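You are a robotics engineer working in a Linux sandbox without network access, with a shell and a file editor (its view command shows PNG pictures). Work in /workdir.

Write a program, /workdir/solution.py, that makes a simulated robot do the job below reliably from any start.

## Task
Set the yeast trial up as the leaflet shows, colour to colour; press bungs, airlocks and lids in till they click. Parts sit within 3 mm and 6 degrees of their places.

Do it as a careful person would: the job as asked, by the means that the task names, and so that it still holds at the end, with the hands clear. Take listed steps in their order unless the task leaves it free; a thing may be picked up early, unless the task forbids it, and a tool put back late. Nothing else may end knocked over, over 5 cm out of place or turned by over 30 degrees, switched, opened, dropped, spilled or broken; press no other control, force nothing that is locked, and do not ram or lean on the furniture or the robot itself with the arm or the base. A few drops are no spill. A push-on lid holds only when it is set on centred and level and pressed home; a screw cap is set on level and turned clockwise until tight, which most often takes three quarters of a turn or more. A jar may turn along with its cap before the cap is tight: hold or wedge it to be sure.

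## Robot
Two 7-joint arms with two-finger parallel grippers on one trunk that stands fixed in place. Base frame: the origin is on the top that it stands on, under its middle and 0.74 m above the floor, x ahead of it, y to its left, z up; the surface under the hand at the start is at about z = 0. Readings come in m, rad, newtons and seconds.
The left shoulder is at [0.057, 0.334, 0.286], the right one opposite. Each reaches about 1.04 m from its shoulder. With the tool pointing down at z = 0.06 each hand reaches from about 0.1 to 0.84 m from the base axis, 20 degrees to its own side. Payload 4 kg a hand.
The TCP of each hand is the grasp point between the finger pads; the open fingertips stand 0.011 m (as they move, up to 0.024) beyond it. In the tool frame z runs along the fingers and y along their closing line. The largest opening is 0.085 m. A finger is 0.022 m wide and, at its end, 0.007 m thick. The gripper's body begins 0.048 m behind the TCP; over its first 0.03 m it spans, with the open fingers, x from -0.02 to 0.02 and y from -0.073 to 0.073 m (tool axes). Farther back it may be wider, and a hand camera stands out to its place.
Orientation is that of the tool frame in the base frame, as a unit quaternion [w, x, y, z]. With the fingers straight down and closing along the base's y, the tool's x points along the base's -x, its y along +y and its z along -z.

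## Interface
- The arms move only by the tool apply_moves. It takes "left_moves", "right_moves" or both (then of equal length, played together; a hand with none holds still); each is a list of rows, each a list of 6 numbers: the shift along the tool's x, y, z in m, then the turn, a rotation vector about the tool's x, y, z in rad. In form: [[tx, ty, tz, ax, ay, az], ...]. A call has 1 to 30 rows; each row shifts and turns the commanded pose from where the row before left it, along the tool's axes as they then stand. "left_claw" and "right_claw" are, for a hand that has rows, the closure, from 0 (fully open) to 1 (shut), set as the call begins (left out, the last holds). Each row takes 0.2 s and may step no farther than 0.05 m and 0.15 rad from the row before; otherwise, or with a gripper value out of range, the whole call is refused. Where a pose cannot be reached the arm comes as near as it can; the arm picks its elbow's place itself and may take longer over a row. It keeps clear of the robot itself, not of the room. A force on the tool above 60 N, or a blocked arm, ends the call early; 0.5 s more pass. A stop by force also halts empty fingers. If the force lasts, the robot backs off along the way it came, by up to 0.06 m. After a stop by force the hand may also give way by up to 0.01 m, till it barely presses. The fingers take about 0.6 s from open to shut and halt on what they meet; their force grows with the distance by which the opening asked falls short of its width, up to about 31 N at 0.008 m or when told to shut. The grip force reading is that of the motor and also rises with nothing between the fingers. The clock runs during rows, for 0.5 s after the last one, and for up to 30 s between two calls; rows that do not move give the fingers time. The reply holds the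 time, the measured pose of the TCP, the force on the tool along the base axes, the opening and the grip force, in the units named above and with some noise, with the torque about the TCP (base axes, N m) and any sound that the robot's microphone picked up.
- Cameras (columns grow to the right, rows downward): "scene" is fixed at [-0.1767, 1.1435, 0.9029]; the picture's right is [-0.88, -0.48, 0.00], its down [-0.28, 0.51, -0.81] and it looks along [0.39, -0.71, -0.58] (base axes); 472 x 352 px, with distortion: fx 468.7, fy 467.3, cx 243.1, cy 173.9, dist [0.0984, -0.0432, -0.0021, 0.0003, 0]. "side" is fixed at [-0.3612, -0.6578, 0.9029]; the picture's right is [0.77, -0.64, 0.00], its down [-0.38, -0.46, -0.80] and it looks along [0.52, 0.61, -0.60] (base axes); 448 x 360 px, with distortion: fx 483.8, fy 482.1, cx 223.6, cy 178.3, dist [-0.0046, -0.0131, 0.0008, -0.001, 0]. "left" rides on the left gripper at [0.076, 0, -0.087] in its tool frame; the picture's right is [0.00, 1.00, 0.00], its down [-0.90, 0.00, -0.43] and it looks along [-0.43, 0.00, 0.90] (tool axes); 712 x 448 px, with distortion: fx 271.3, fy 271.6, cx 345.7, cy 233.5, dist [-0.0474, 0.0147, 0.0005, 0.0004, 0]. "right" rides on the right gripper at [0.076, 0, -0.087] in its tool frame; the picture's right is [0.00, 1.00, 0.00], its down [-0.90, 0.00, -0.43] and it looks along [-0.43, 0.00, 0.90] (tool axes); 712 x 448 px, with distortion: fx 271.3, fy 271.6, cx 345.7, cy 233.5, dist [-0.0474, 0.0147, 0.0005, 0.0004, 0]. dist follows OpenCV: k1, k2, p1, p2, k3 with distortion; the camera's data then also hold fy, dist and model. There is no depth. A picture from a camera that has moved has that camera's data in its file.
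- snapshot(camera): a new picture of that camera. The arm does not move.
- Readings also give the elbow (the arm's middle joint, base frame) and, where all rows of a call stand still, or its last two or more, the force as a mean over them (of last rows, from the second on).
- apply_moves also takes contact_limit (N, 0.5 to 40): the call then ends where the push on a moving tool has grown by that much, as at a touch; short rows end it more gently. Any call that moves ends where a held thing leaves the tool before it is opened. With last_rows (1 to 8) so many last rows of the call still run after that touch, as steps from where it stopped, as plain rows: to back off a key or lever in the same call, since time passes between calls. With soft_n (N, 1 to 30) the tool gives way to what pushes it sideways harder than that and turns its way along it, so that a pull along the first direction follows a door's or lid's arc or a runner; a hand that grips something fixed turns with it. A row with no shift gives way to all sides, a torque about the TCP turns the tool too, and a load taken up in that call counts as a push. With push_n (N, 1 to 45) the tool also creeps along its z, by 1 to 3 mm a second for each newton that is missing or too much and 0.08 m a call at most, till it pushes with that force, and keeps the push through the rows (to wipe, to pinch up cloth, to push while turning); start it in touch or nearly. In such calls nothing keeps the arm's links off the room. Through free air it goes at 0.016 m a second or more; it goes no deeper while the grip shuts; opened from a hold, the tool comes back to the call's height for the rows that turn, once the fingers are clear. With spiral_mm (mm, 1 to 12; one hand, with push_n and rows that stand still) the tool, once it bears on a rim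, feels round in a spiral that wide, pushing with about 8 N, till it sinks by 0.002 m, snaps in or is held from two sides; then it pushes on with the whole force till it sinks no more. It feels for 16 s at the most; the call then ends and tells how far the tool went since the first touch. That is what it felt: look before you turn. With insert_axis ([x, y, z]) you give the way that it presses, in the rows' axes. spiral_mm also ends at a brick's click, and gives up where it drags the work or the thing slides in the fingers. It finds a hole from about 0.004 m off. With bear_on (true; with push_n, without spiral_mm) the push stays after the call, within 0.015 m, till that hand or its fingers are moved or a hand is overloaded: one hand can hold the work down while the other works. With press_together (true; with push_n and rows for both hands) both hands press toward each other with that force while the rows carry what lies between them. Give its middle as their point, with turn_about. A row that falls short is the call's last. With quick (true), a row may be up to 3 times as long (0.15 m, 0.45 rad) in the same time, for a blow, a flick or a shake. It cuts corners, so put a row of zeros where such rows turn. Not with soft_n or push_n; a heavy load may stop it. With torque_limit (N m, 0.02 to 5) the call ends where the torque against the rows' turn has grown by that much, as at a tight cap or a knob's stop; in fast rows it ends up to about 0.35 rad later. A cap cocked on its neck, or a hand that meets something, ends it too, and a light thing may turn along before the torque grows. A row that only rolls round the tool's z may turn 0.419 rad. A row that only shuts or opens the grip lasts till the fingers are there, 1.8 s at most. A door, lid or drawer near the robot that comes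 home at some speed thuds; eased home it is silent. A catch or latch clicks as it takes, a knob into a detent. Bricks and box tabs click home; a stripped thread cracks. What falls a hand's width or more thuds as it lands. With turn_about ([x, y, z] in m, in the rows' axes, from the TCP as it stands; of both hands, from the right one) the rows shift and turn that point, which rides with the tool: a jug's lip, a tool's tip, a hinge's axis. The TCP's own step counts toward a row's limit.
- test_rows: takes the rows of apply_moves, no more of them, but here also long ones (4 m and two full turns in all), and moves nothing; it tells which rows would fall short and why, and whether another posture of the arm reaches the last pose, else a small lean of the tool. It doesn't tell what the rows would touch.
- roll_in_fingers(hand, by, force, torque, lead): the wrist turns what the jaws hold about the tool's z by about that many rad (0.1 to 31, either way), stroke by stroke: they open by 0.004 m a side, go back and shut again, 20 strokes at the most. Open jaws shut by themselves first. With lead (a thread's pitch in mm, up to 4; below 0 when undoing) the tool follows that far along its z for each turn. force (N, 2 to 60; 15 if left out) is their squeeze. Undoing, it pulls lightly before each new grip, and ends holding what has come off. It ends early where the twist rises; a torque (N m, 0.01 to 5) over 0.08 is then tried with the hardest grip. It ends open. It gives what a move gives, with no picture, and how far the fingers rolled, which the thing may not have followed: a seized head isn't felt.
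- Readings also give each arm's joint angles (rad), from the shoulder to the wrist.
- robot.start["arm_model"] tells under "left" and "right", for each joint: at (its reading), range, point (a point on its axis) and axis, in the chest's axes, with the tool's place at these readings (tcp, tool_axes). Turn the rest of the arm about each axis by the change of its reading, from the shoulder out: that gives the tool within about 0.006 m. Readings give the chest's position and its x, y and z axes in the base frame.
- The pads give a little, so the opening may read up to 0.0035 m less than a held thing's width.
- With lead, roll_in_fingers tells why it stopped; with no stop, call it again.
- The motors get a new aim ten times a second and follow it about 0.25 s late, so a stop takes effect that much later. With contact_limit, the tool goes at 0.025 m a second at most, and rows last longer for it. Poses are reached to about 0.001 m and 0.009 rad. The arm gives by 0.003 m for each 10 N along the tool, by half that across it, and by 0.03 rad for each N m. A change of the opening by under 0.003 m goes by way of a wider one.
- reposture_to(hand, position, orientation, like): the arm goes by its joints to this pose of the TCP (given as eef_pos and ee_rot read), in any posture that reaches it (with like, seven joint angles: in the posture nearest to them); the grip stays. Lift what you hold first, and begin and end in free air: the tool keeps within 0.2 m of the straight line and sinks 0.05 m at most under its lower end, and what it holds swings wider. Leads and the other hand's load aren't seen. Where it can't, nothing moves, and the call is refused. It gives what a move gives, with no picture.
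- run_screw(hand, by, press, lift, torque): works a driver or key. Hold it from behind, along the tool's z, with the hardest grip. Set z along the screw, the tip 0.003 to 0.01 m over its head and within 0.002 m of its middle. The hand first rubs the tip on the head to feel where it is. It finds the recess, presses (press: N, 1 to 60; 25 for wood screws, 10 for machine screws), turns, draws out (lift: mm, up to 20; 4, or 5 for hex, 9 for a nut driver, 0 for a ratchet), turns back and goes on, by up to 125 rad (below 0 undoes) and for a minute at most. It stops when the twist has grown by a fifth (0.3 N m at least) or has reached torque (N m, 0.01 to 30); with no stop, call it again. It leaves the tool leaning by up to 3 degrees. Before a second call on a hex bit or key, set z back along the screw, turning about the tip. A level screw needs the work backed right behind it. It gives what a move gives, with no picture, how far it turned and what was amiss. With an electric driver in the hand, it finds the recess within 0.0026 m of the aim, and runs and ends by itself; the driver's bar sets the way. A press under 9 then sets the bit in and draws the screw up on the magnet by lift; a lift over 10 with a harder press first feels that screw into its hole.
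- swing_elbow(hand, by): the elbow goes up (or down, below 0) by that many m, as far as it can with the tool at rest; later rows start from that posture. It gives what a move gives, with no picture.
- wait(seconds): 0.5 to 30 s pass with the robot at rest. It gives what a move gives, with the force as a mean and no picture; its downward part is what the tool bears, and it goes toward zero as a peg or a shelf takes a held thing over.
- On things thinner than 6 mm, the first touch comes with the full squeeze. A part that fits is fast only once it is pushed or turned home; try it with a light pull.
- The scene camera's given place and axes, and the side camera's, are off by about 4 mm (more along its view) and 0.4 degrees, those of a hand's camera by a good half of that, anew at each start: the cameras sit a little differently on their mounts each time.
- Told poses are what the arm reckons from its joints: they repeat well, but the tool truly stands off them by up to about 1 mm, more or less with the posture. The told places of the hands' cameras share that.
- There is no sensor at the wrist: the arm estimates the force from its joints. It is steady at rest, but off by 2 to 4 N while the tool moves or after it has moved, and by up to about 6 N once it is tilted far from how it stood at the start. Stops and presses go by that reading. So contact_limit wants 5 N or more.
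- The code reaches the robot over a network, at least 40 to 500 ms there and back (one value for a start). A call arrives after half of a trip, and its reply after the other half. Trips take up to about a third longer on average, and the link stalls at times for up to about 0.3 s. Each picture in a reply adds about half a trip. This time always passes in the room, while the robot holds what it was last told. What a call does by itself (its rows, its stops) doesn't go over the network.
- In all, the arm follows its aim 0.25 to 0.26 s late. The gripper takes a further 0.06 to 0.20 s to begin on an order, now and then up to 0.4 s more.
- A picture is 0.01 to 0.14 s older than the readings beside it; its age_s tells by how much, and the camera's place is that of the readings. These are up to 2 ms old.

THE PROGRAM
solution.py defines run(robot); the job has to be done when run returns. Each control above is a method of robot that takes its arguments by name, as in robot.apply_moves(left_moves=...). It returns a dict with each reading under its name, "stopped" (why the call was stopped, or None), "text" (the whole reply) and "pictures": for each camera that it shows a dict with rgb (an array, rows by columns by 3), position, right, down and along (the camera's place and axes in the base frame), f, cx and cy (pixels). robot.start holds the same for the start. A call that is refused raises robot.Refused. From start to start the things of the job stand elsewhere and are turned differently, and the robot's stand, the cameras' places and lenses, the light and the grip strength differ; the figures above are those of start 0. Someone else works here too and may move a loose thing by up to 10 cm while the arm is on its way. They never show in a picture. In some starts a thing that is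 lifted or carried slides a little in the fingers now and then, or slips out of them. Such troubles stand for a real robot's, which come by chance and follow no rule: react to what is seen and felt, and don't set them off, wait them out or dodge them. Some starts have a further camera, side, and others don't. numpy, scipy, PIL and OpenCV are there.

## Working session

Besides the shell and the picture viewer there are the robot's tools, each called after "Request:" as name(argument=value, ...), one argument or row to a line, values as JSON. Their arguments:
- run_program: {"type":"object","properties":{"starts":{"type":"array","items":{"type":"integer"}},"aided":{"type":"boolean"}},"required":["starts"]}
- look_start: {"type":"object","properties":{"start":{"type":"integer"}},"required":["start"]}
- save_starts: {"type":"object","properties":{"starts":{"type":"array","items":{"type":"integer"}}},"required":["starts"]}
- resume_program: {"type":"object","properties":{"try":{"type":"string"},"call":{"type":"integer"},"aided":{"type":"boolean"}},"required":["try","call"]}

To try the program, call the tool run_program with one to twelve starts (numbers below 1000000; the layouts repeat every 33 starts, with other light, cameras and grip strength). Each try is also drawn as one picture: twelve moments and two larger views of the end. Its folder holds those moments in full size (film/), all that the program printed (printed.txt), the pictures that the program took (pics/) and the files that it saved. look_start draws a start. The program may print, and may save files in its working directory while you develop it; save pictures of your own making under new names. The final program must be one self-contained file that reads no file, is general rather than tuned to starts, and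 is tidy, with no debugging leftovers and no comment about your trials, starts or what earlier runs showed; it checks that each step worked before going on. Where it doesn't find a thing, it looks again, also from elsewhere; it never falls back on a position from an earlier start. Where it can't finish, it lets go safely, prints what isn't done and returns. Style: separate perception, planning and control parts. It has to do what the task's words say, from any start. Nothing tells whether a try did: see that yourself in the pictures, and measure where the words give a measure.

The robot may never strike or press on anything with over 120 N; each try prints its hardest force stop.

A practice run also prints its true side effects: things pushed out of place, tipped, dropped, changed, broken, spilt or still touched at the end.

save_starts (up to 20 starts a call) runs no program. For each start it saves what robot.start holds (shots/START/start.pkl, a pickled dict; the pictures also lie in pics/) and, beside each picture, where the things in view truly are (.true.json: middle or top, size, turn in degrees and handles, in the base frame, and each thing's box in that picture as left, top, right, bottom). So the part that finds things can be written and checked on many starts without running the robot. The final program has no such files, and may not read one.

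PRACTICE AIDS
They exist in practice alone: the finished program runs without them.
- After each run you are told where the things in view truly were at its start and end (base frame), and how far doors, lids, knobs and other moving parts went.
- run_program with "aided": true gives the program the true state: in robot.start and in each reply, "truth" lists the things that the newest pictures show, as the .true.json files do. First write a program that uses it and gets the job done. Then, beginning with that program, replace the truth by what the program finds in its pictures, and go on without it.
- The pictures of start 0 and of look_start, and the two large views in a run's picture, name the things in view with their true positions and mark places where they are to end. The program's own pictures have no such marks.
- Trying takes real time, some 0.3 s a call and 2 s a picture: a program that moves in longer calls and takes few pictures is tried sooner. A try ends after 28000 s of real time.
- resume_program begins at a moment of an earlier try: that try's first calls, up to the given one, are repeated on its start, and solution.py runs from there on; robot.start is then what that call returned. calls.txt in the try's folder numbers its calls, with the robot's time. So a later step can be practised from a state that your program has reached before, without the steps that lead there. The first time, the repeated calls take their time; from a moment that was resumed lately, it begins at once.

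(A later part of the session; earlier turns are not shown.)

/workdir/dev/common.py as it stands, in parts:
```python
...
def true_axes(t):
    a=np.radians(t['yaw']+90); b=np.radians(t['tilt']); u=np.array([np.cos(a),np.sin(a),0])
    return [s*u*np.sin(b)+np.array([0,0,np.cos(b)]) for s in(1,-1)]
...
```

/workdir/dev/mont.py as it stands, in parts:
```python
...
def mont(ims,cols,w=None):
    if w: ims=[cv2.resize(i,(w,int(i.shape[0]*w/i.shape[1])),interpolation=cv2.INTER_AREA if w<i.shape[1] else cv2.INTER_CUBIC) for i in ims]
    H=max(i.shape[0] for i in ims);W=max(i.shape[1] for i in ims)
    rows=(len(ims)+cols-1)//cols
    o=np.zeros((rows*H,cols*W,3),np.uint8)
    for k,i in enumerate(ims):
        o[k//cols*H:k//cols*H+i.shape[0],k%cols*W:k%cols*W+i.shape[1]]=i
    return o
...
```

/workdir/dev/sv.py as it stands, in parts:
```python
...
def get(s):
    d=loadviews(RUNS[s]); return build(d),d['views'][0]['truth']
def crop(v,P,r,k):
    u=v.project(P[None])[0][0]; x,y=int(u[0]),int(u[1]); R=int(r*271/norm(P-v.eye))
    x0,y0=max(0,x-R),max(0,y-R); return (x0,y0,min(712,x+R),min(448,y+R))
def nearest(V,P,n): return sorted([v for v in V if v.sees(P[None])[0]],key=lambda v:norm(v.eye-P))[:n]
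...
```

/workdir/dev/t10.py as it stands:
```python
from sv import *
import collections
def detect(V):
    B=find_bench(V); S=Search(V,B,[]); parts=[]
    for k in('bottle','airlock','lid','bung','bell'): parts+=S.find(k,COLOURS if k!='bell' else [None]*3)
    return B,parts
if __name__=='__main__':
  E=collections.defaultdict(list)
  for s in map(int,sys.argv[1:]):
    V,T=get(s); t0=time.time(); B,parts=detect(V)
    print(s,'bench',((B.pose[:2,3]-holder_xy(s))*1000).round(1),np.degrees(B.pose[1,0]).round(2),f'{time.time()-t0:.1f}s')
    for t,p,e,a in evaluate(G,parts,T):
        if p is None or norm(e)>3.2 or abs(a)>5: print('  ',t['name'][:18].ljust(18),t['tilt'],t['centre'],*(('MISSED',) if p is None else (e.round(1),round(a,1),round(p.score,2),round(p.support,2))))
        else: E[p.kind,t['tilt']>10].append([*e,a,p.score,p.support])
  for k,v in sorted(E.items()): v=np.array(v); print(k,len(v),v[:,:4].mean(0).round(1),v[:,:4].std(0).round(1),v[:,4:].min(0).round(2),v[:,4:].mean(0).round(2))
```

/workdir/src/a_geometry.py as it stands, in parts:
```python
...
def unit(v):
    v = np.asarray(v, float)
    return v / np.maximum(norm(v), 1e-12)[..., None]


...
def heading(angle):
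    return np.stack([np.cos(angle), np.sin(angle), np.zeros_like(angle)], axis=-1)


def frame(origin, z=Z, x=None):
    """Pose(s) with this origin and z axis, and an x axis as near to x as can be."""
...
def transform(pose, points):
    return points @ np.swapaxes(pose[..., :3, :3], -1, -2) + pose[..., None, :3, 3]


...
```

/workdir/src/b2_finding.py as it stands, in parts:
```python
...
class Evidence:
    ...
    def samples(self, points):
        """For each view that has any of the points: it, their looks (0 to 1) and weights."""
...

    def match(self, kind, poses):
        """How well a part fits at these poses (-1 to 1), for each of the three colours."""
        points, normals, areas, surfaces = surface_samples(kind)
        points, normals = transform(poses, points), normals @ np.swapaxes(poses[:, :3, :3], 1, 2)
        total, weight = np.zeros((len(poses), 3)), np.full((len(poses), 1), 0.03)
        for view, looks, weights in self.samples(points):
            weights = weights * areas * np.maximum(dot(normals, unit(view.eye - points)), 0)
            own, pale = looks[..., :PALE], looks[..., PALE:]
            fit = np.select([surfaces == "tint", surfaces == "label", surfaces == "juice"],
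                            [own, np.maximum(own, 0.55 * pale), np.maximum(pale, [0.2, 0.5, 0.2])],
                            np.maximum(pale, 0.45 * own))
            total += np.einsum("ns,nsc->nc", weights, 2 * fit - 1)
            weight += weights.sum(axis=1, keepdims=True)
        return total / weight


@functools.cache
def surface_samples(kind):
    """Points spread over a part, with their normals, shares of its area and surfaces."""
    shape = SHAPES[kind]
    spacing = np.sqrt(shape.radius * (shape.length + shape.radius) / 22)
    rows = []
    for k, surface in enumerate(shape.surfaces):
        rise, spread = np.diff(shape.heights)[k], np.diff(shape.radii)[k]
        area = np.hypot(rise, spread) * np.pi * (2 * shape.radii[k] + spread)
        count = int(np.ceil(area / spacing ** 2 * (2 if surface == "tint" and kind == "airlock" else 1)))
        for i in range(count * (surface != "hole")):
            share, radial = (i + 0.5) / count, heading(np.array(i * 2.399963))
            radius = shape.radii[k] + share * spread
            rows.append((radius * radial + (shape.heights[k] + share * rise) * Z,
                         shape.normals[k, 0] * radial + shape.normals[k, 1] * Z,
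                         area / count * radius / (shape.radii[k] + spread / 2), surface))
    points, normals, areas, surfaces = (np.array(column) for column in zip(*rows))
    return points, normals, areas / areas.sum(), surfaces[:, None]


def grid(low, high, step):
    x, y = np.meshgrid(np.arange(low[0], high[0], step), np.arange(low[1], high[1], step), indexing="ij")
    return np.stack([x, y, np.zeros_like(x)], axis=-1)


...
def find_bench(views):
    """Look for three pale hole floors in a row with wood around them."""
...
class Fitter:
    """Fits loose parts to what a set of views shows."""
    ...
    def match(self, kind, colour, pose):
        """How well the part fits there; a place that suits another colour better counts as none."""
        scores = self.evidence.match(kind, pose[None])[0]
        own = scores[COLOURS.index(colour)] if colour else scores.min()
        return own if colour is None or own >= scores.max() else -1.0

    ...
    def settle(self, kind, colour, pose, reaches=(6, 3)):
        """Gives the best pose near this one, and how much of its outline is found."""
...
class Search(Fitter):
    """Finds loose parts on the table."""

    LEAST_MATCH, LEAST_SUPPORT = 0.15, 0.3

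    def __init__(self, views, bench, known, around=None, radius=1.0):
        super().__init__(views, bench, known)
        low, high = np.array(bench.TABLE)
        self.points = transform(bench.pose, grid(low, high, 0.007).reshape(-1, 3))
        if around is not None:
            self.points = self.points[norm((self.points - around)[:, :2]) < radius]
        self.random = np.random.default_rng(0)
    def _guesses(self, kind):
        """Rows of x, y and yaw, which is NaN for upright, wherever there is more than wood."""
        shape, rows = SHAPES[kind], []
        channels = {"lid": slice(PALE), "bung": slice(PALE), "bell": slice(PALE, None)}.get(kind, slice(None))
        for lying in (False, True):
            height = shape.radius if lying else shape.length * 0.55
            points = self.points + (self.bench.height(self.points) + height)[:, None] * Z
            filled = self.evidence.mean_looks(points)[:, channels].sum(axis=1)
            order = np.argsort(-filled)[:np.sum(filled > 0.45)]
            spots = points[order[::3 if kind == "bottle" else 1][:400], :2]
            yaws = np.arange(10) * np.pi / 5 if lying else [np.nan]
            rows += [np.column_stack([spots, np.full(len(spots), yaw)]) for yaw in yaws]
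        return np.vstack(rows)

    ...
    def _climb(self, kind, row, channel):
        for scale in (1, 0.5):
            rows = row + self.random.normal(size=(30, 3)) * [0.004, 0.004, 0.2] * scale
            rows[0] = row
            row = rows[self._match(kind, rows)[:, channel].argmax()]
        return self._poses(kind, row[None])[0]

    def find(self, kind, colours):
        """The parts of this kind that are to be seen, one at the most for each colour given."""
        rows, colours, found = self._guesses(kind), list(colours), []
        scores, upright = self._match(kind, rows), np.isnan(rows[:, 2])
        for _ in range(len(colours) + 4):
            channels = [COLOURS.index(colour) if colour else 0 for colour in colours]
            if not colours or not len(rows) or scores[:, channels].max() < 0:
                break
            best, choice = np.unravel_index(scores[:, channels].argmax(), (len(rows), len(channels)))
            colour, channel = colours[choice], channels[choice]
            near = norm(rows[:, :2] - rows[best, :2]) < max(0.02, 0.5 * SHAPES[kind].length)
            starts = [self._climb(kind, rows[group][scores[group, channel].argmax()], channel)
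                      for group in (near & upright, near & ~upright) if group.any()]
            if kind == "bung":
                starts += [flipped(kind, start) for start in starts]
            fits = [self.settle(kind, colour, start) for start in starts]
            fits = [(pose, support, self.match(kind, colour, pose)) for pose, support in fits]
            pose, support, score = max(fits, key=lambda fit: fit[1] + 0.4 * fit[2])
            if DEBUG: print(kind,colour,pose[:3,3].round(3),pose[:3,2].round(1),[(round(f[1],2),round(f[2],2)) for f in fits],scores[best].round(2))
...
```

View /workdir/dev/a.png

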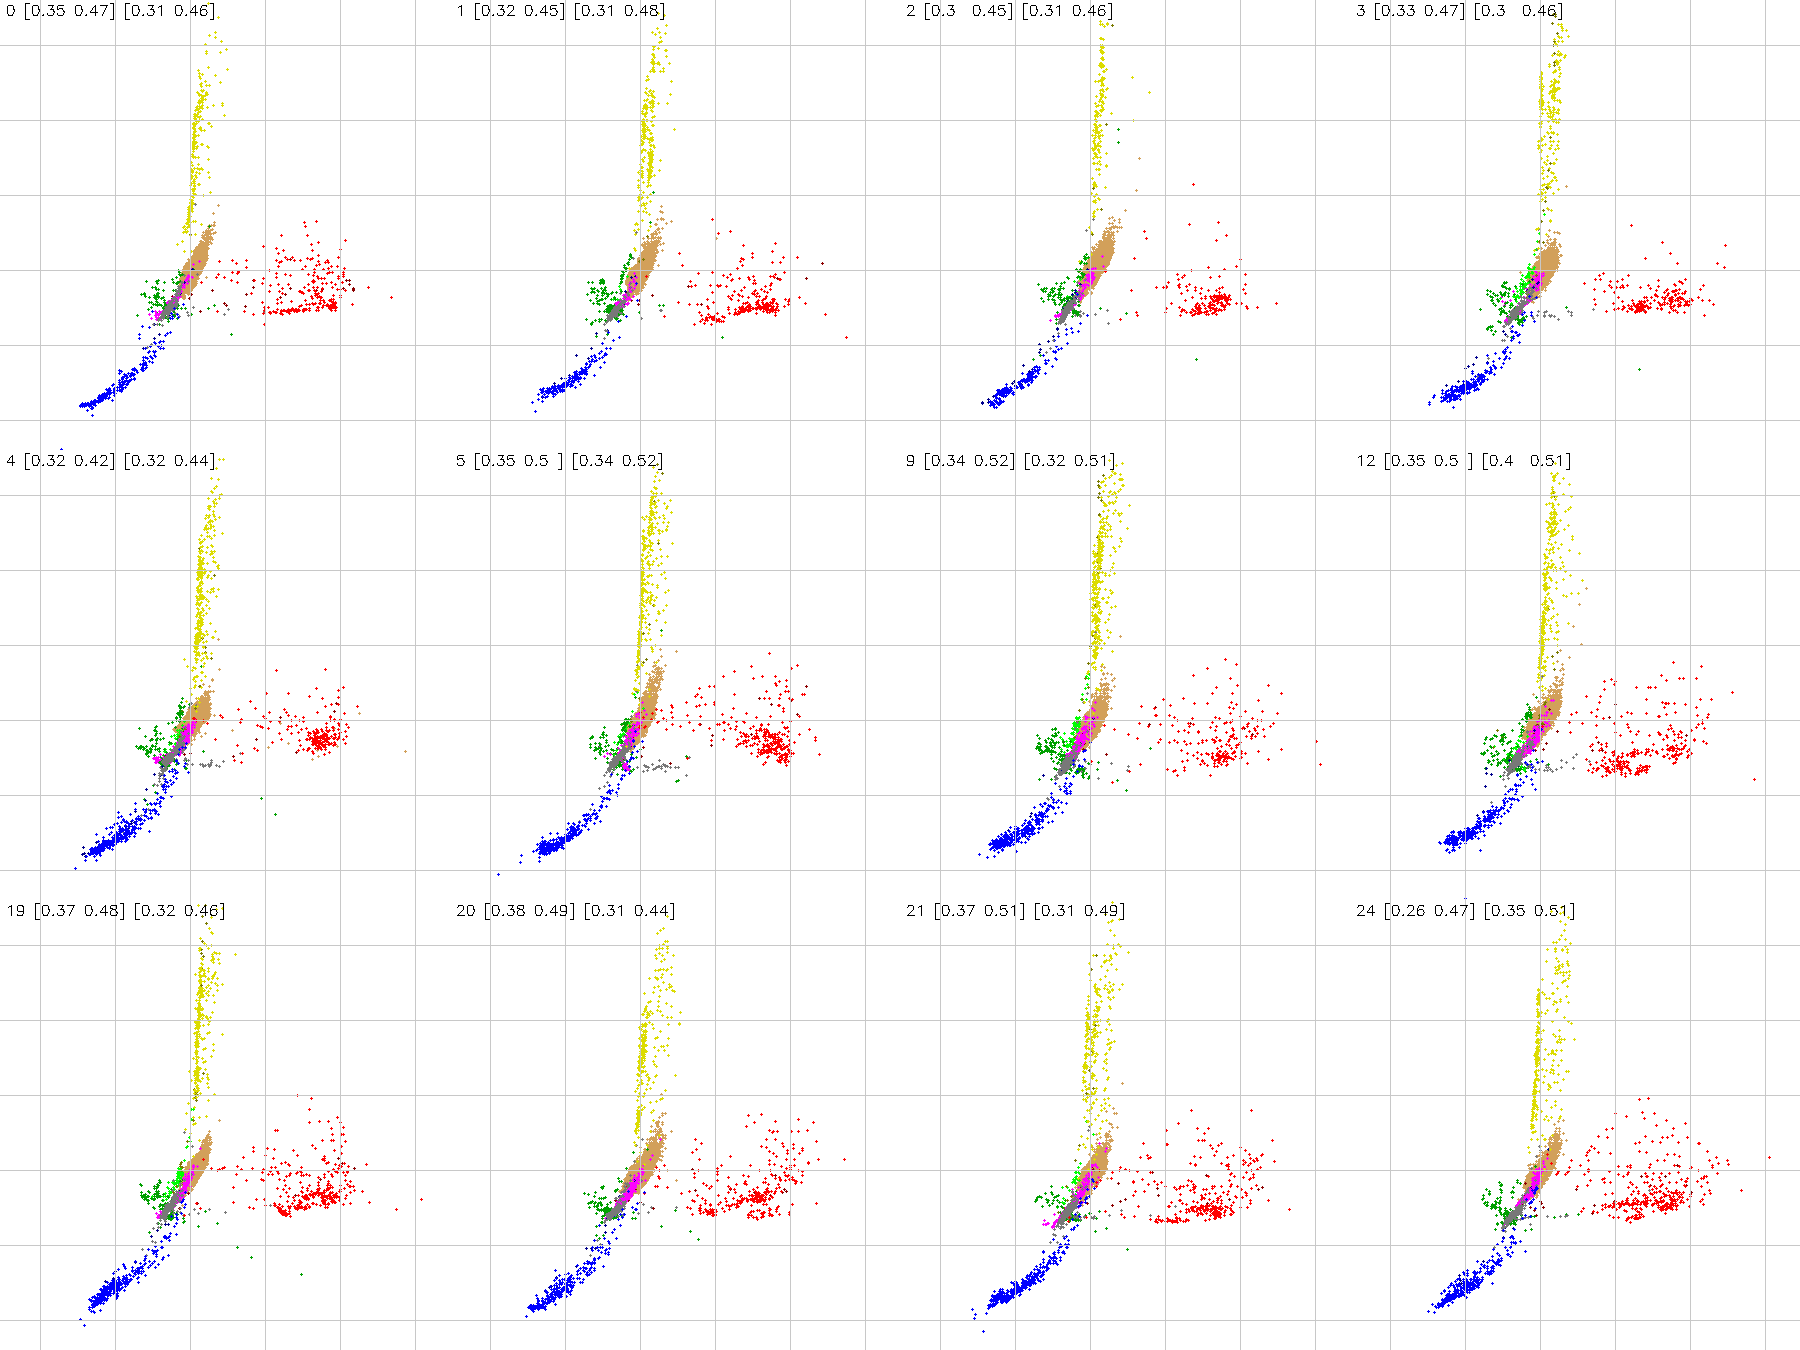

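```bash
cd /workdir; python3 - <<'E'
p='/workdir/src/b2_finding.py'; s=open(p).read()
a=s.index('    def match(self, kind, poses):'); b=s.index('def grid(')
s=s[:a]+'''    def match(self, kind, poses):
        """How well a part fits at these poses (0 to 1), for each of the three colours."""
        points, normals, areas, surfaces = surface_samples(kind)
        points, normals = transform(poses, points), normals @ np.swapaxes(poses[:, :3, :3], 1, 2)
        coloured = np.isin(surfaces, ("tint", "label"))
        # Pale plastic takes on the colour of the wood unless it faces up.
        areas = areas * np.where(coloured, 1, 0.4 + 1.2 * np.maximum(normals[..., 2], 0))
        total, weight = np.zeros(points.shape[:2] + (4,)), np.zeros(points.shape[:2])
        for view, looks, weights in self.samples(points):
            weights = weights * areas * np.maximum(dot(normals, unit(view.eye - points)), 0)
            total += looks * weights[..., None]
            weight += weights
        own, pale = total[..., :PALE], total[..., PALE:]
        fit = np.select([surfaces[:, None] == surface for surface in ("tint", "label", "juice")],
                        [own, 1.6 * own, np.maximum(pale, weight[..., None] * [0, 0.6, 0])], pale + 0.45 * own)
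        factors = [fit[:, group].sum(axis=1) / (weight[:, group].sum(axis=1)[:, None] + 0.15 * areas[:, group].mean(axis=0).sum())
                   for group in (coloured, ~coloured) if group.any()]
        return np.prod(np.minimum(factors, 1.1), axis=0) ** (1 / len(factors))


@functools.cache
def surface_samples(kind):
    """Points spread over a part, with their normals, shares of its area and surfaces."""
    shape = SHAPES[kind]
    spacing = np.sqrt(shape.radius * (shape.length + shape.radius) / 11)
    rows = []
    for k, surface in enumerate(shape.surfaces):
        rise, spread = np.diff(shape.heights)[k], np.diff(shape.radii)[k]
        area = np.hypot(rise, spread) * np.pi * (2 * shape.radii[k] + spread)
        count = int(np.ceil(area / spacing ** 2 * (1.7 if surface in ("tint", "label") else 1)))
        for i in range(count * (surface != "hole")):
            share, radial = (i + 0.5) / count, heading(np.array(len(rows) * 2.399963))
            radius = shape.radii[k] + share * spread
            rows.append((radius * radial + (shape.heights[k] + share * rise) * Z,
                         shape.normals[k, 0] * radial + shape.normals[k, 1] * Z,
                         area / count * radius / (shape.radii[k] + spread / 2), surface))
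    points, normals, areas, surfaces = (np.array(column) for column in zip(*rows))
    return points, normals, areas / areas.sum(), surfaces


'''+s[b:]
s=s.replace("0.15 * areas[:, group].mean(axis=0).sum())","0.03 * areas[:, group].sum(axis=1)[:, None])")
s=s.replace("LEAST_MATCH, LEAST_SUPPORT = 0.15, 0.3","LEAST_MATCH, LEAST_SUPPORT = 0.45, 0.33").replace("scores[:, channels].max() < 0:","scores[:, channels].max() < 0.7 * self.LEAST_MATCH:")
s=s.replace("np.arange(10) * np.pi / 5","np.arange(12) * np.pi / 6").replace("for scale in (1, 0.5):","for scale in (1.5, 1, 0.5):")
s=s.replace("max(0.02, 0.5 * SHAPES[kind].length)","0.02")
open(p,'w').write(s)
E
sed -i 's/norm(e)>3.2/norm(e)>4/' dev/t10.py
export OPENBLAS_NUM_THREADS=1; (python3 dev/t10.py 0 1 2 3 4 5 > /tmp/p1.txt 2>&1 & python3 dev/t10.py 9 12 19 20 21 24 > /tmp/p2.txt 2>&1; wait); cat /tmp/p1.txt /tmp/p2.txt
```

```text
0 bench [-0.9  0.8] 0.11 6.1s
1 bench [-0.4  0.6] 0.14 5.8s
2 bench [ 1. -1.] -0.06 5.2s
   yellow-labelled tr 0 [0.407, 0.225, 0.08] MISSED
3 bench [0.7 1.7] -0.12 5.7s
4 bench [-0.  -0.6] 0.2 5.8s
   yellow-labelled tr 0 [0.236, 0.218, 0.08] MISSED
5 bench [-0.6 -0.2] -0.18 6.5s
   airlock bell       0 [0.305, 0.206, 0.03] [ 186.5 -181.6    2.5] 0.8 0.86 0.61
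   yellow-labelled tr 0 [0.474, 0.418, 0.08] MISSED
   airlock bell       0 [0.346, -0.27, 0.03] [145.5 294.4   2.5] 0.8 0.86 0.61
   blue-labelled tria 0 [0.303, 0.553, 0.08] MISSED
   yellow bung        84 [0.534, 0.559, 0.012] [ 0.  -1.7 -0. ] 18.2 0.87 0.54
('airlock', False) 4 [ 0.3  0.6 -0.   0. ] [1.3 0.7 0.  0. ] [0.46 0.41] [0.54 0.51]
('airlock', True) 14 [-0.2  0.1  0.   0.6] [0.9 1.  0.1 0.4] [0.75 0.48] [0.85 0.64]
('bell', False) 16 [ 0.2 -0.   0.1  0.1] [0.7 0.9 0.6 0.2] [0.76 0.39] [0.83 0.64]
('bottle', False) 10 [-0.1  0.5 -0.6  0.1] [0.9 1.  0.1 0. ] [0.52 0.43] [0.64 0.49]
('bottle', True) 4 [ 0.5 -0.  -0.4  0.6] [1.  0.8 1.1 0.4] [0.79 0.47] [0.83 0.6 ]
('bung', False) 15 [ 0.2  0.2 -0.   0. ] [0.8 1.  0.  0. ] [0.71 0.53] [0.84 0.65]
('bung', True) 1 [ 0.6 -1.4  0.   2.4] [0. 0. 0. 0.] [0.79 0.62] [0.79 0.62]
('lid', False) 13 [-0.3  0.1 -0.7  0.2] [0.9 0.9 0.7 0.7] [0.74 0.63] [0.85 0.72]
('lid', True) 5 [-0.1  0.5 -1.1  0.5] [0.5 1.  0.9 0.8] [0.79 0.69] [0.85 0.75]
9 bench [-0.7  1.4] 0.18 5.4s
12 bench [-0.1  0.2] 0.33 6.2s
   yellow-labelled tr 0 [0.254, 0.172, 0.08] MISSED
19 bench [-1.   1.2] -0.08 5.1s
20 bench [-1.3  1.5] -0.37 6.4s
   airlock bell       89 [0.528, -0.215, 0.01] [-2.2  1.   3.4] 5.2 0.85 0.69
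   yellow-labelled tr 0 [0.345, 0.607, 0.08] MISSED
   airlock bell       0 [0.297, -0.063, 0.03] [ 25.7 673.3 -12. ] 0.0 0.77 0.42
   airlock bell       0 [0.304, -0.278, 0.018] [ 18.7 888.3   0. ] 0.0 0.77 0.42
21 bench [-1.1 -1. ] 0.2 6.8s
   yellow-labelled tr 90 [0.379, 0.605, 0.028] [  3.2 -20.3  -3.4] 1.6 0.55 0.38
   blue-labelled tria 0 [0.283, 0.49, 0.08] MISSED
   airlock bell       89 [0.382, -0.378, 0.01] [-85.8 885.   20. ] 89.0 0.84 0.36
24 bench [-0.   0.4] -0.16 6.7s
   red-labelled trial 90 [0.615, 0.383, 0.028] MISSED
   airlock bell       0 [0.231, -0.174, 0.03] [-75.1 181.7 -12. ] 0.0 0.84 0.54
   yellow-labelled tr 0 [0.288, 0.496, 0.08] MISSED
   airlock bell       0 [0.364, -0.2, 0.03] MISSED
('airlock', False) 2 [-0.2  1.2 -0.   0. ] [0.7 1.6 0.  0. ] [0.47 0.51] [0.55 0.56]
('airlock', True) 16 [-0.9  0.8  0.1  0.4] [0.7 1.  0.4 0.5] [0.81 0.51] [0.86 0.62]
('bell', False) 12 [-0.8  0.7 -0.   0. ] [0.8 0.9 0.  0. ] [0.73 0.49] [0.8  0.59]
('bottle', False) 10 [-0.7  0.2 -0.5  0. ] [0.8 0.5 0.1 0. ] [0.46 0.44] [0.67 0.53]
('bottle', True) 2 [ 0.8 -0.3  0.1  0.2] [0.4 0.2 0.  0.2] [0.79 0.72] [0.81 0.73]
('bung', False) 17 [-0.6  0.8  0.2  0.1] [1.5 0.8 0.7 0.3] [0.61 0.45] [0.8  0.66]
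('bung', True) 1 [-0.2  0.2 -0.   4.2] [0. 0. 0. 0.] [0.9 0.6] [0.9 0.6]
('lid', False) 14 [-0.7  0.8 -0.5  0. ] [1. 1. 0. 0.] [0.7  0.56] [0.83 0.72]
('lid', True) 4 [-1.7 -0.3  0.7  0.2] [0.3 0.7 0.8 0.5] [0.77 0.51] [0.83 0.64]
```

```bash
cd /workdir; rm -f dev/[abc].png; cat > dev/t13.py <<'E'
import sv
from t10 import *
ims=[]
for s,c in((2,'yellow'),(5,'blue'),(20,'yellow'),(21,'blue'),(24,'red')):
    V,T=get(s); B=find_bench(V); t=[t for t in T if t['name'].startswith(c+'-lab')][0]; P=np.array(t['centre']); F=Fitter(V,B,[])
    for a in true_axes(t)[:1+(t['tilt']>5)]:
        pose,sup=F.settle('bottle',c,frame(P-a*.0675,a)); print(s,c,sup,F.evidence.match('bottle',pose[None]))
    for v in nearest(V,P,4):
        x0,y0,x1,y1=crop(v,P,.09,1); a=v.rgb[y0:y1,x0:x1,::-1]; L=v.looks[y0:y1,x0:x1].astype(float)*(.4+.6*F.evidence.masks[V.index(v)][y0:y1,x0:x1,None])
        b=np.clip(L[...,:1]*[0,0,1]+L[...,1:2]*[0,1,1]+L[...,2:3]*[1,0,0]+L[...,3:]*[.6,.6,.6],0,255).astype(np.uint8)
        ims.extend(cv2.resize(i,(200,200),interpolation=cv2.INTER_CUBIC) for i in((255*(a/255.)**.75).astype(np.uint8),b))
    while len(ims)%8: ims.append(ims[-1]*0)
cv2.imwrite('dev/a.png',mont(ims,8))
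E
python3 dev/t13.py | sed 's/np.float64//g'
```

```text
2 yellow 0.43201831749977343 [[0.     0.5763 0.    ]]
5 blue 0.6629415285536828 [[0.    0.    0.025]]
20 yellow 0.5651214658898379 [[0.     0.3066 0.    ]]
21 blue 0.5797752353937473 [[0.     0.     0.3583]]
24 red 0.7057507742430442 [[0.7062 0.     0.    ]]
24 red 0.2140089411339592 [[0.3499 0.     0.    ]]
```

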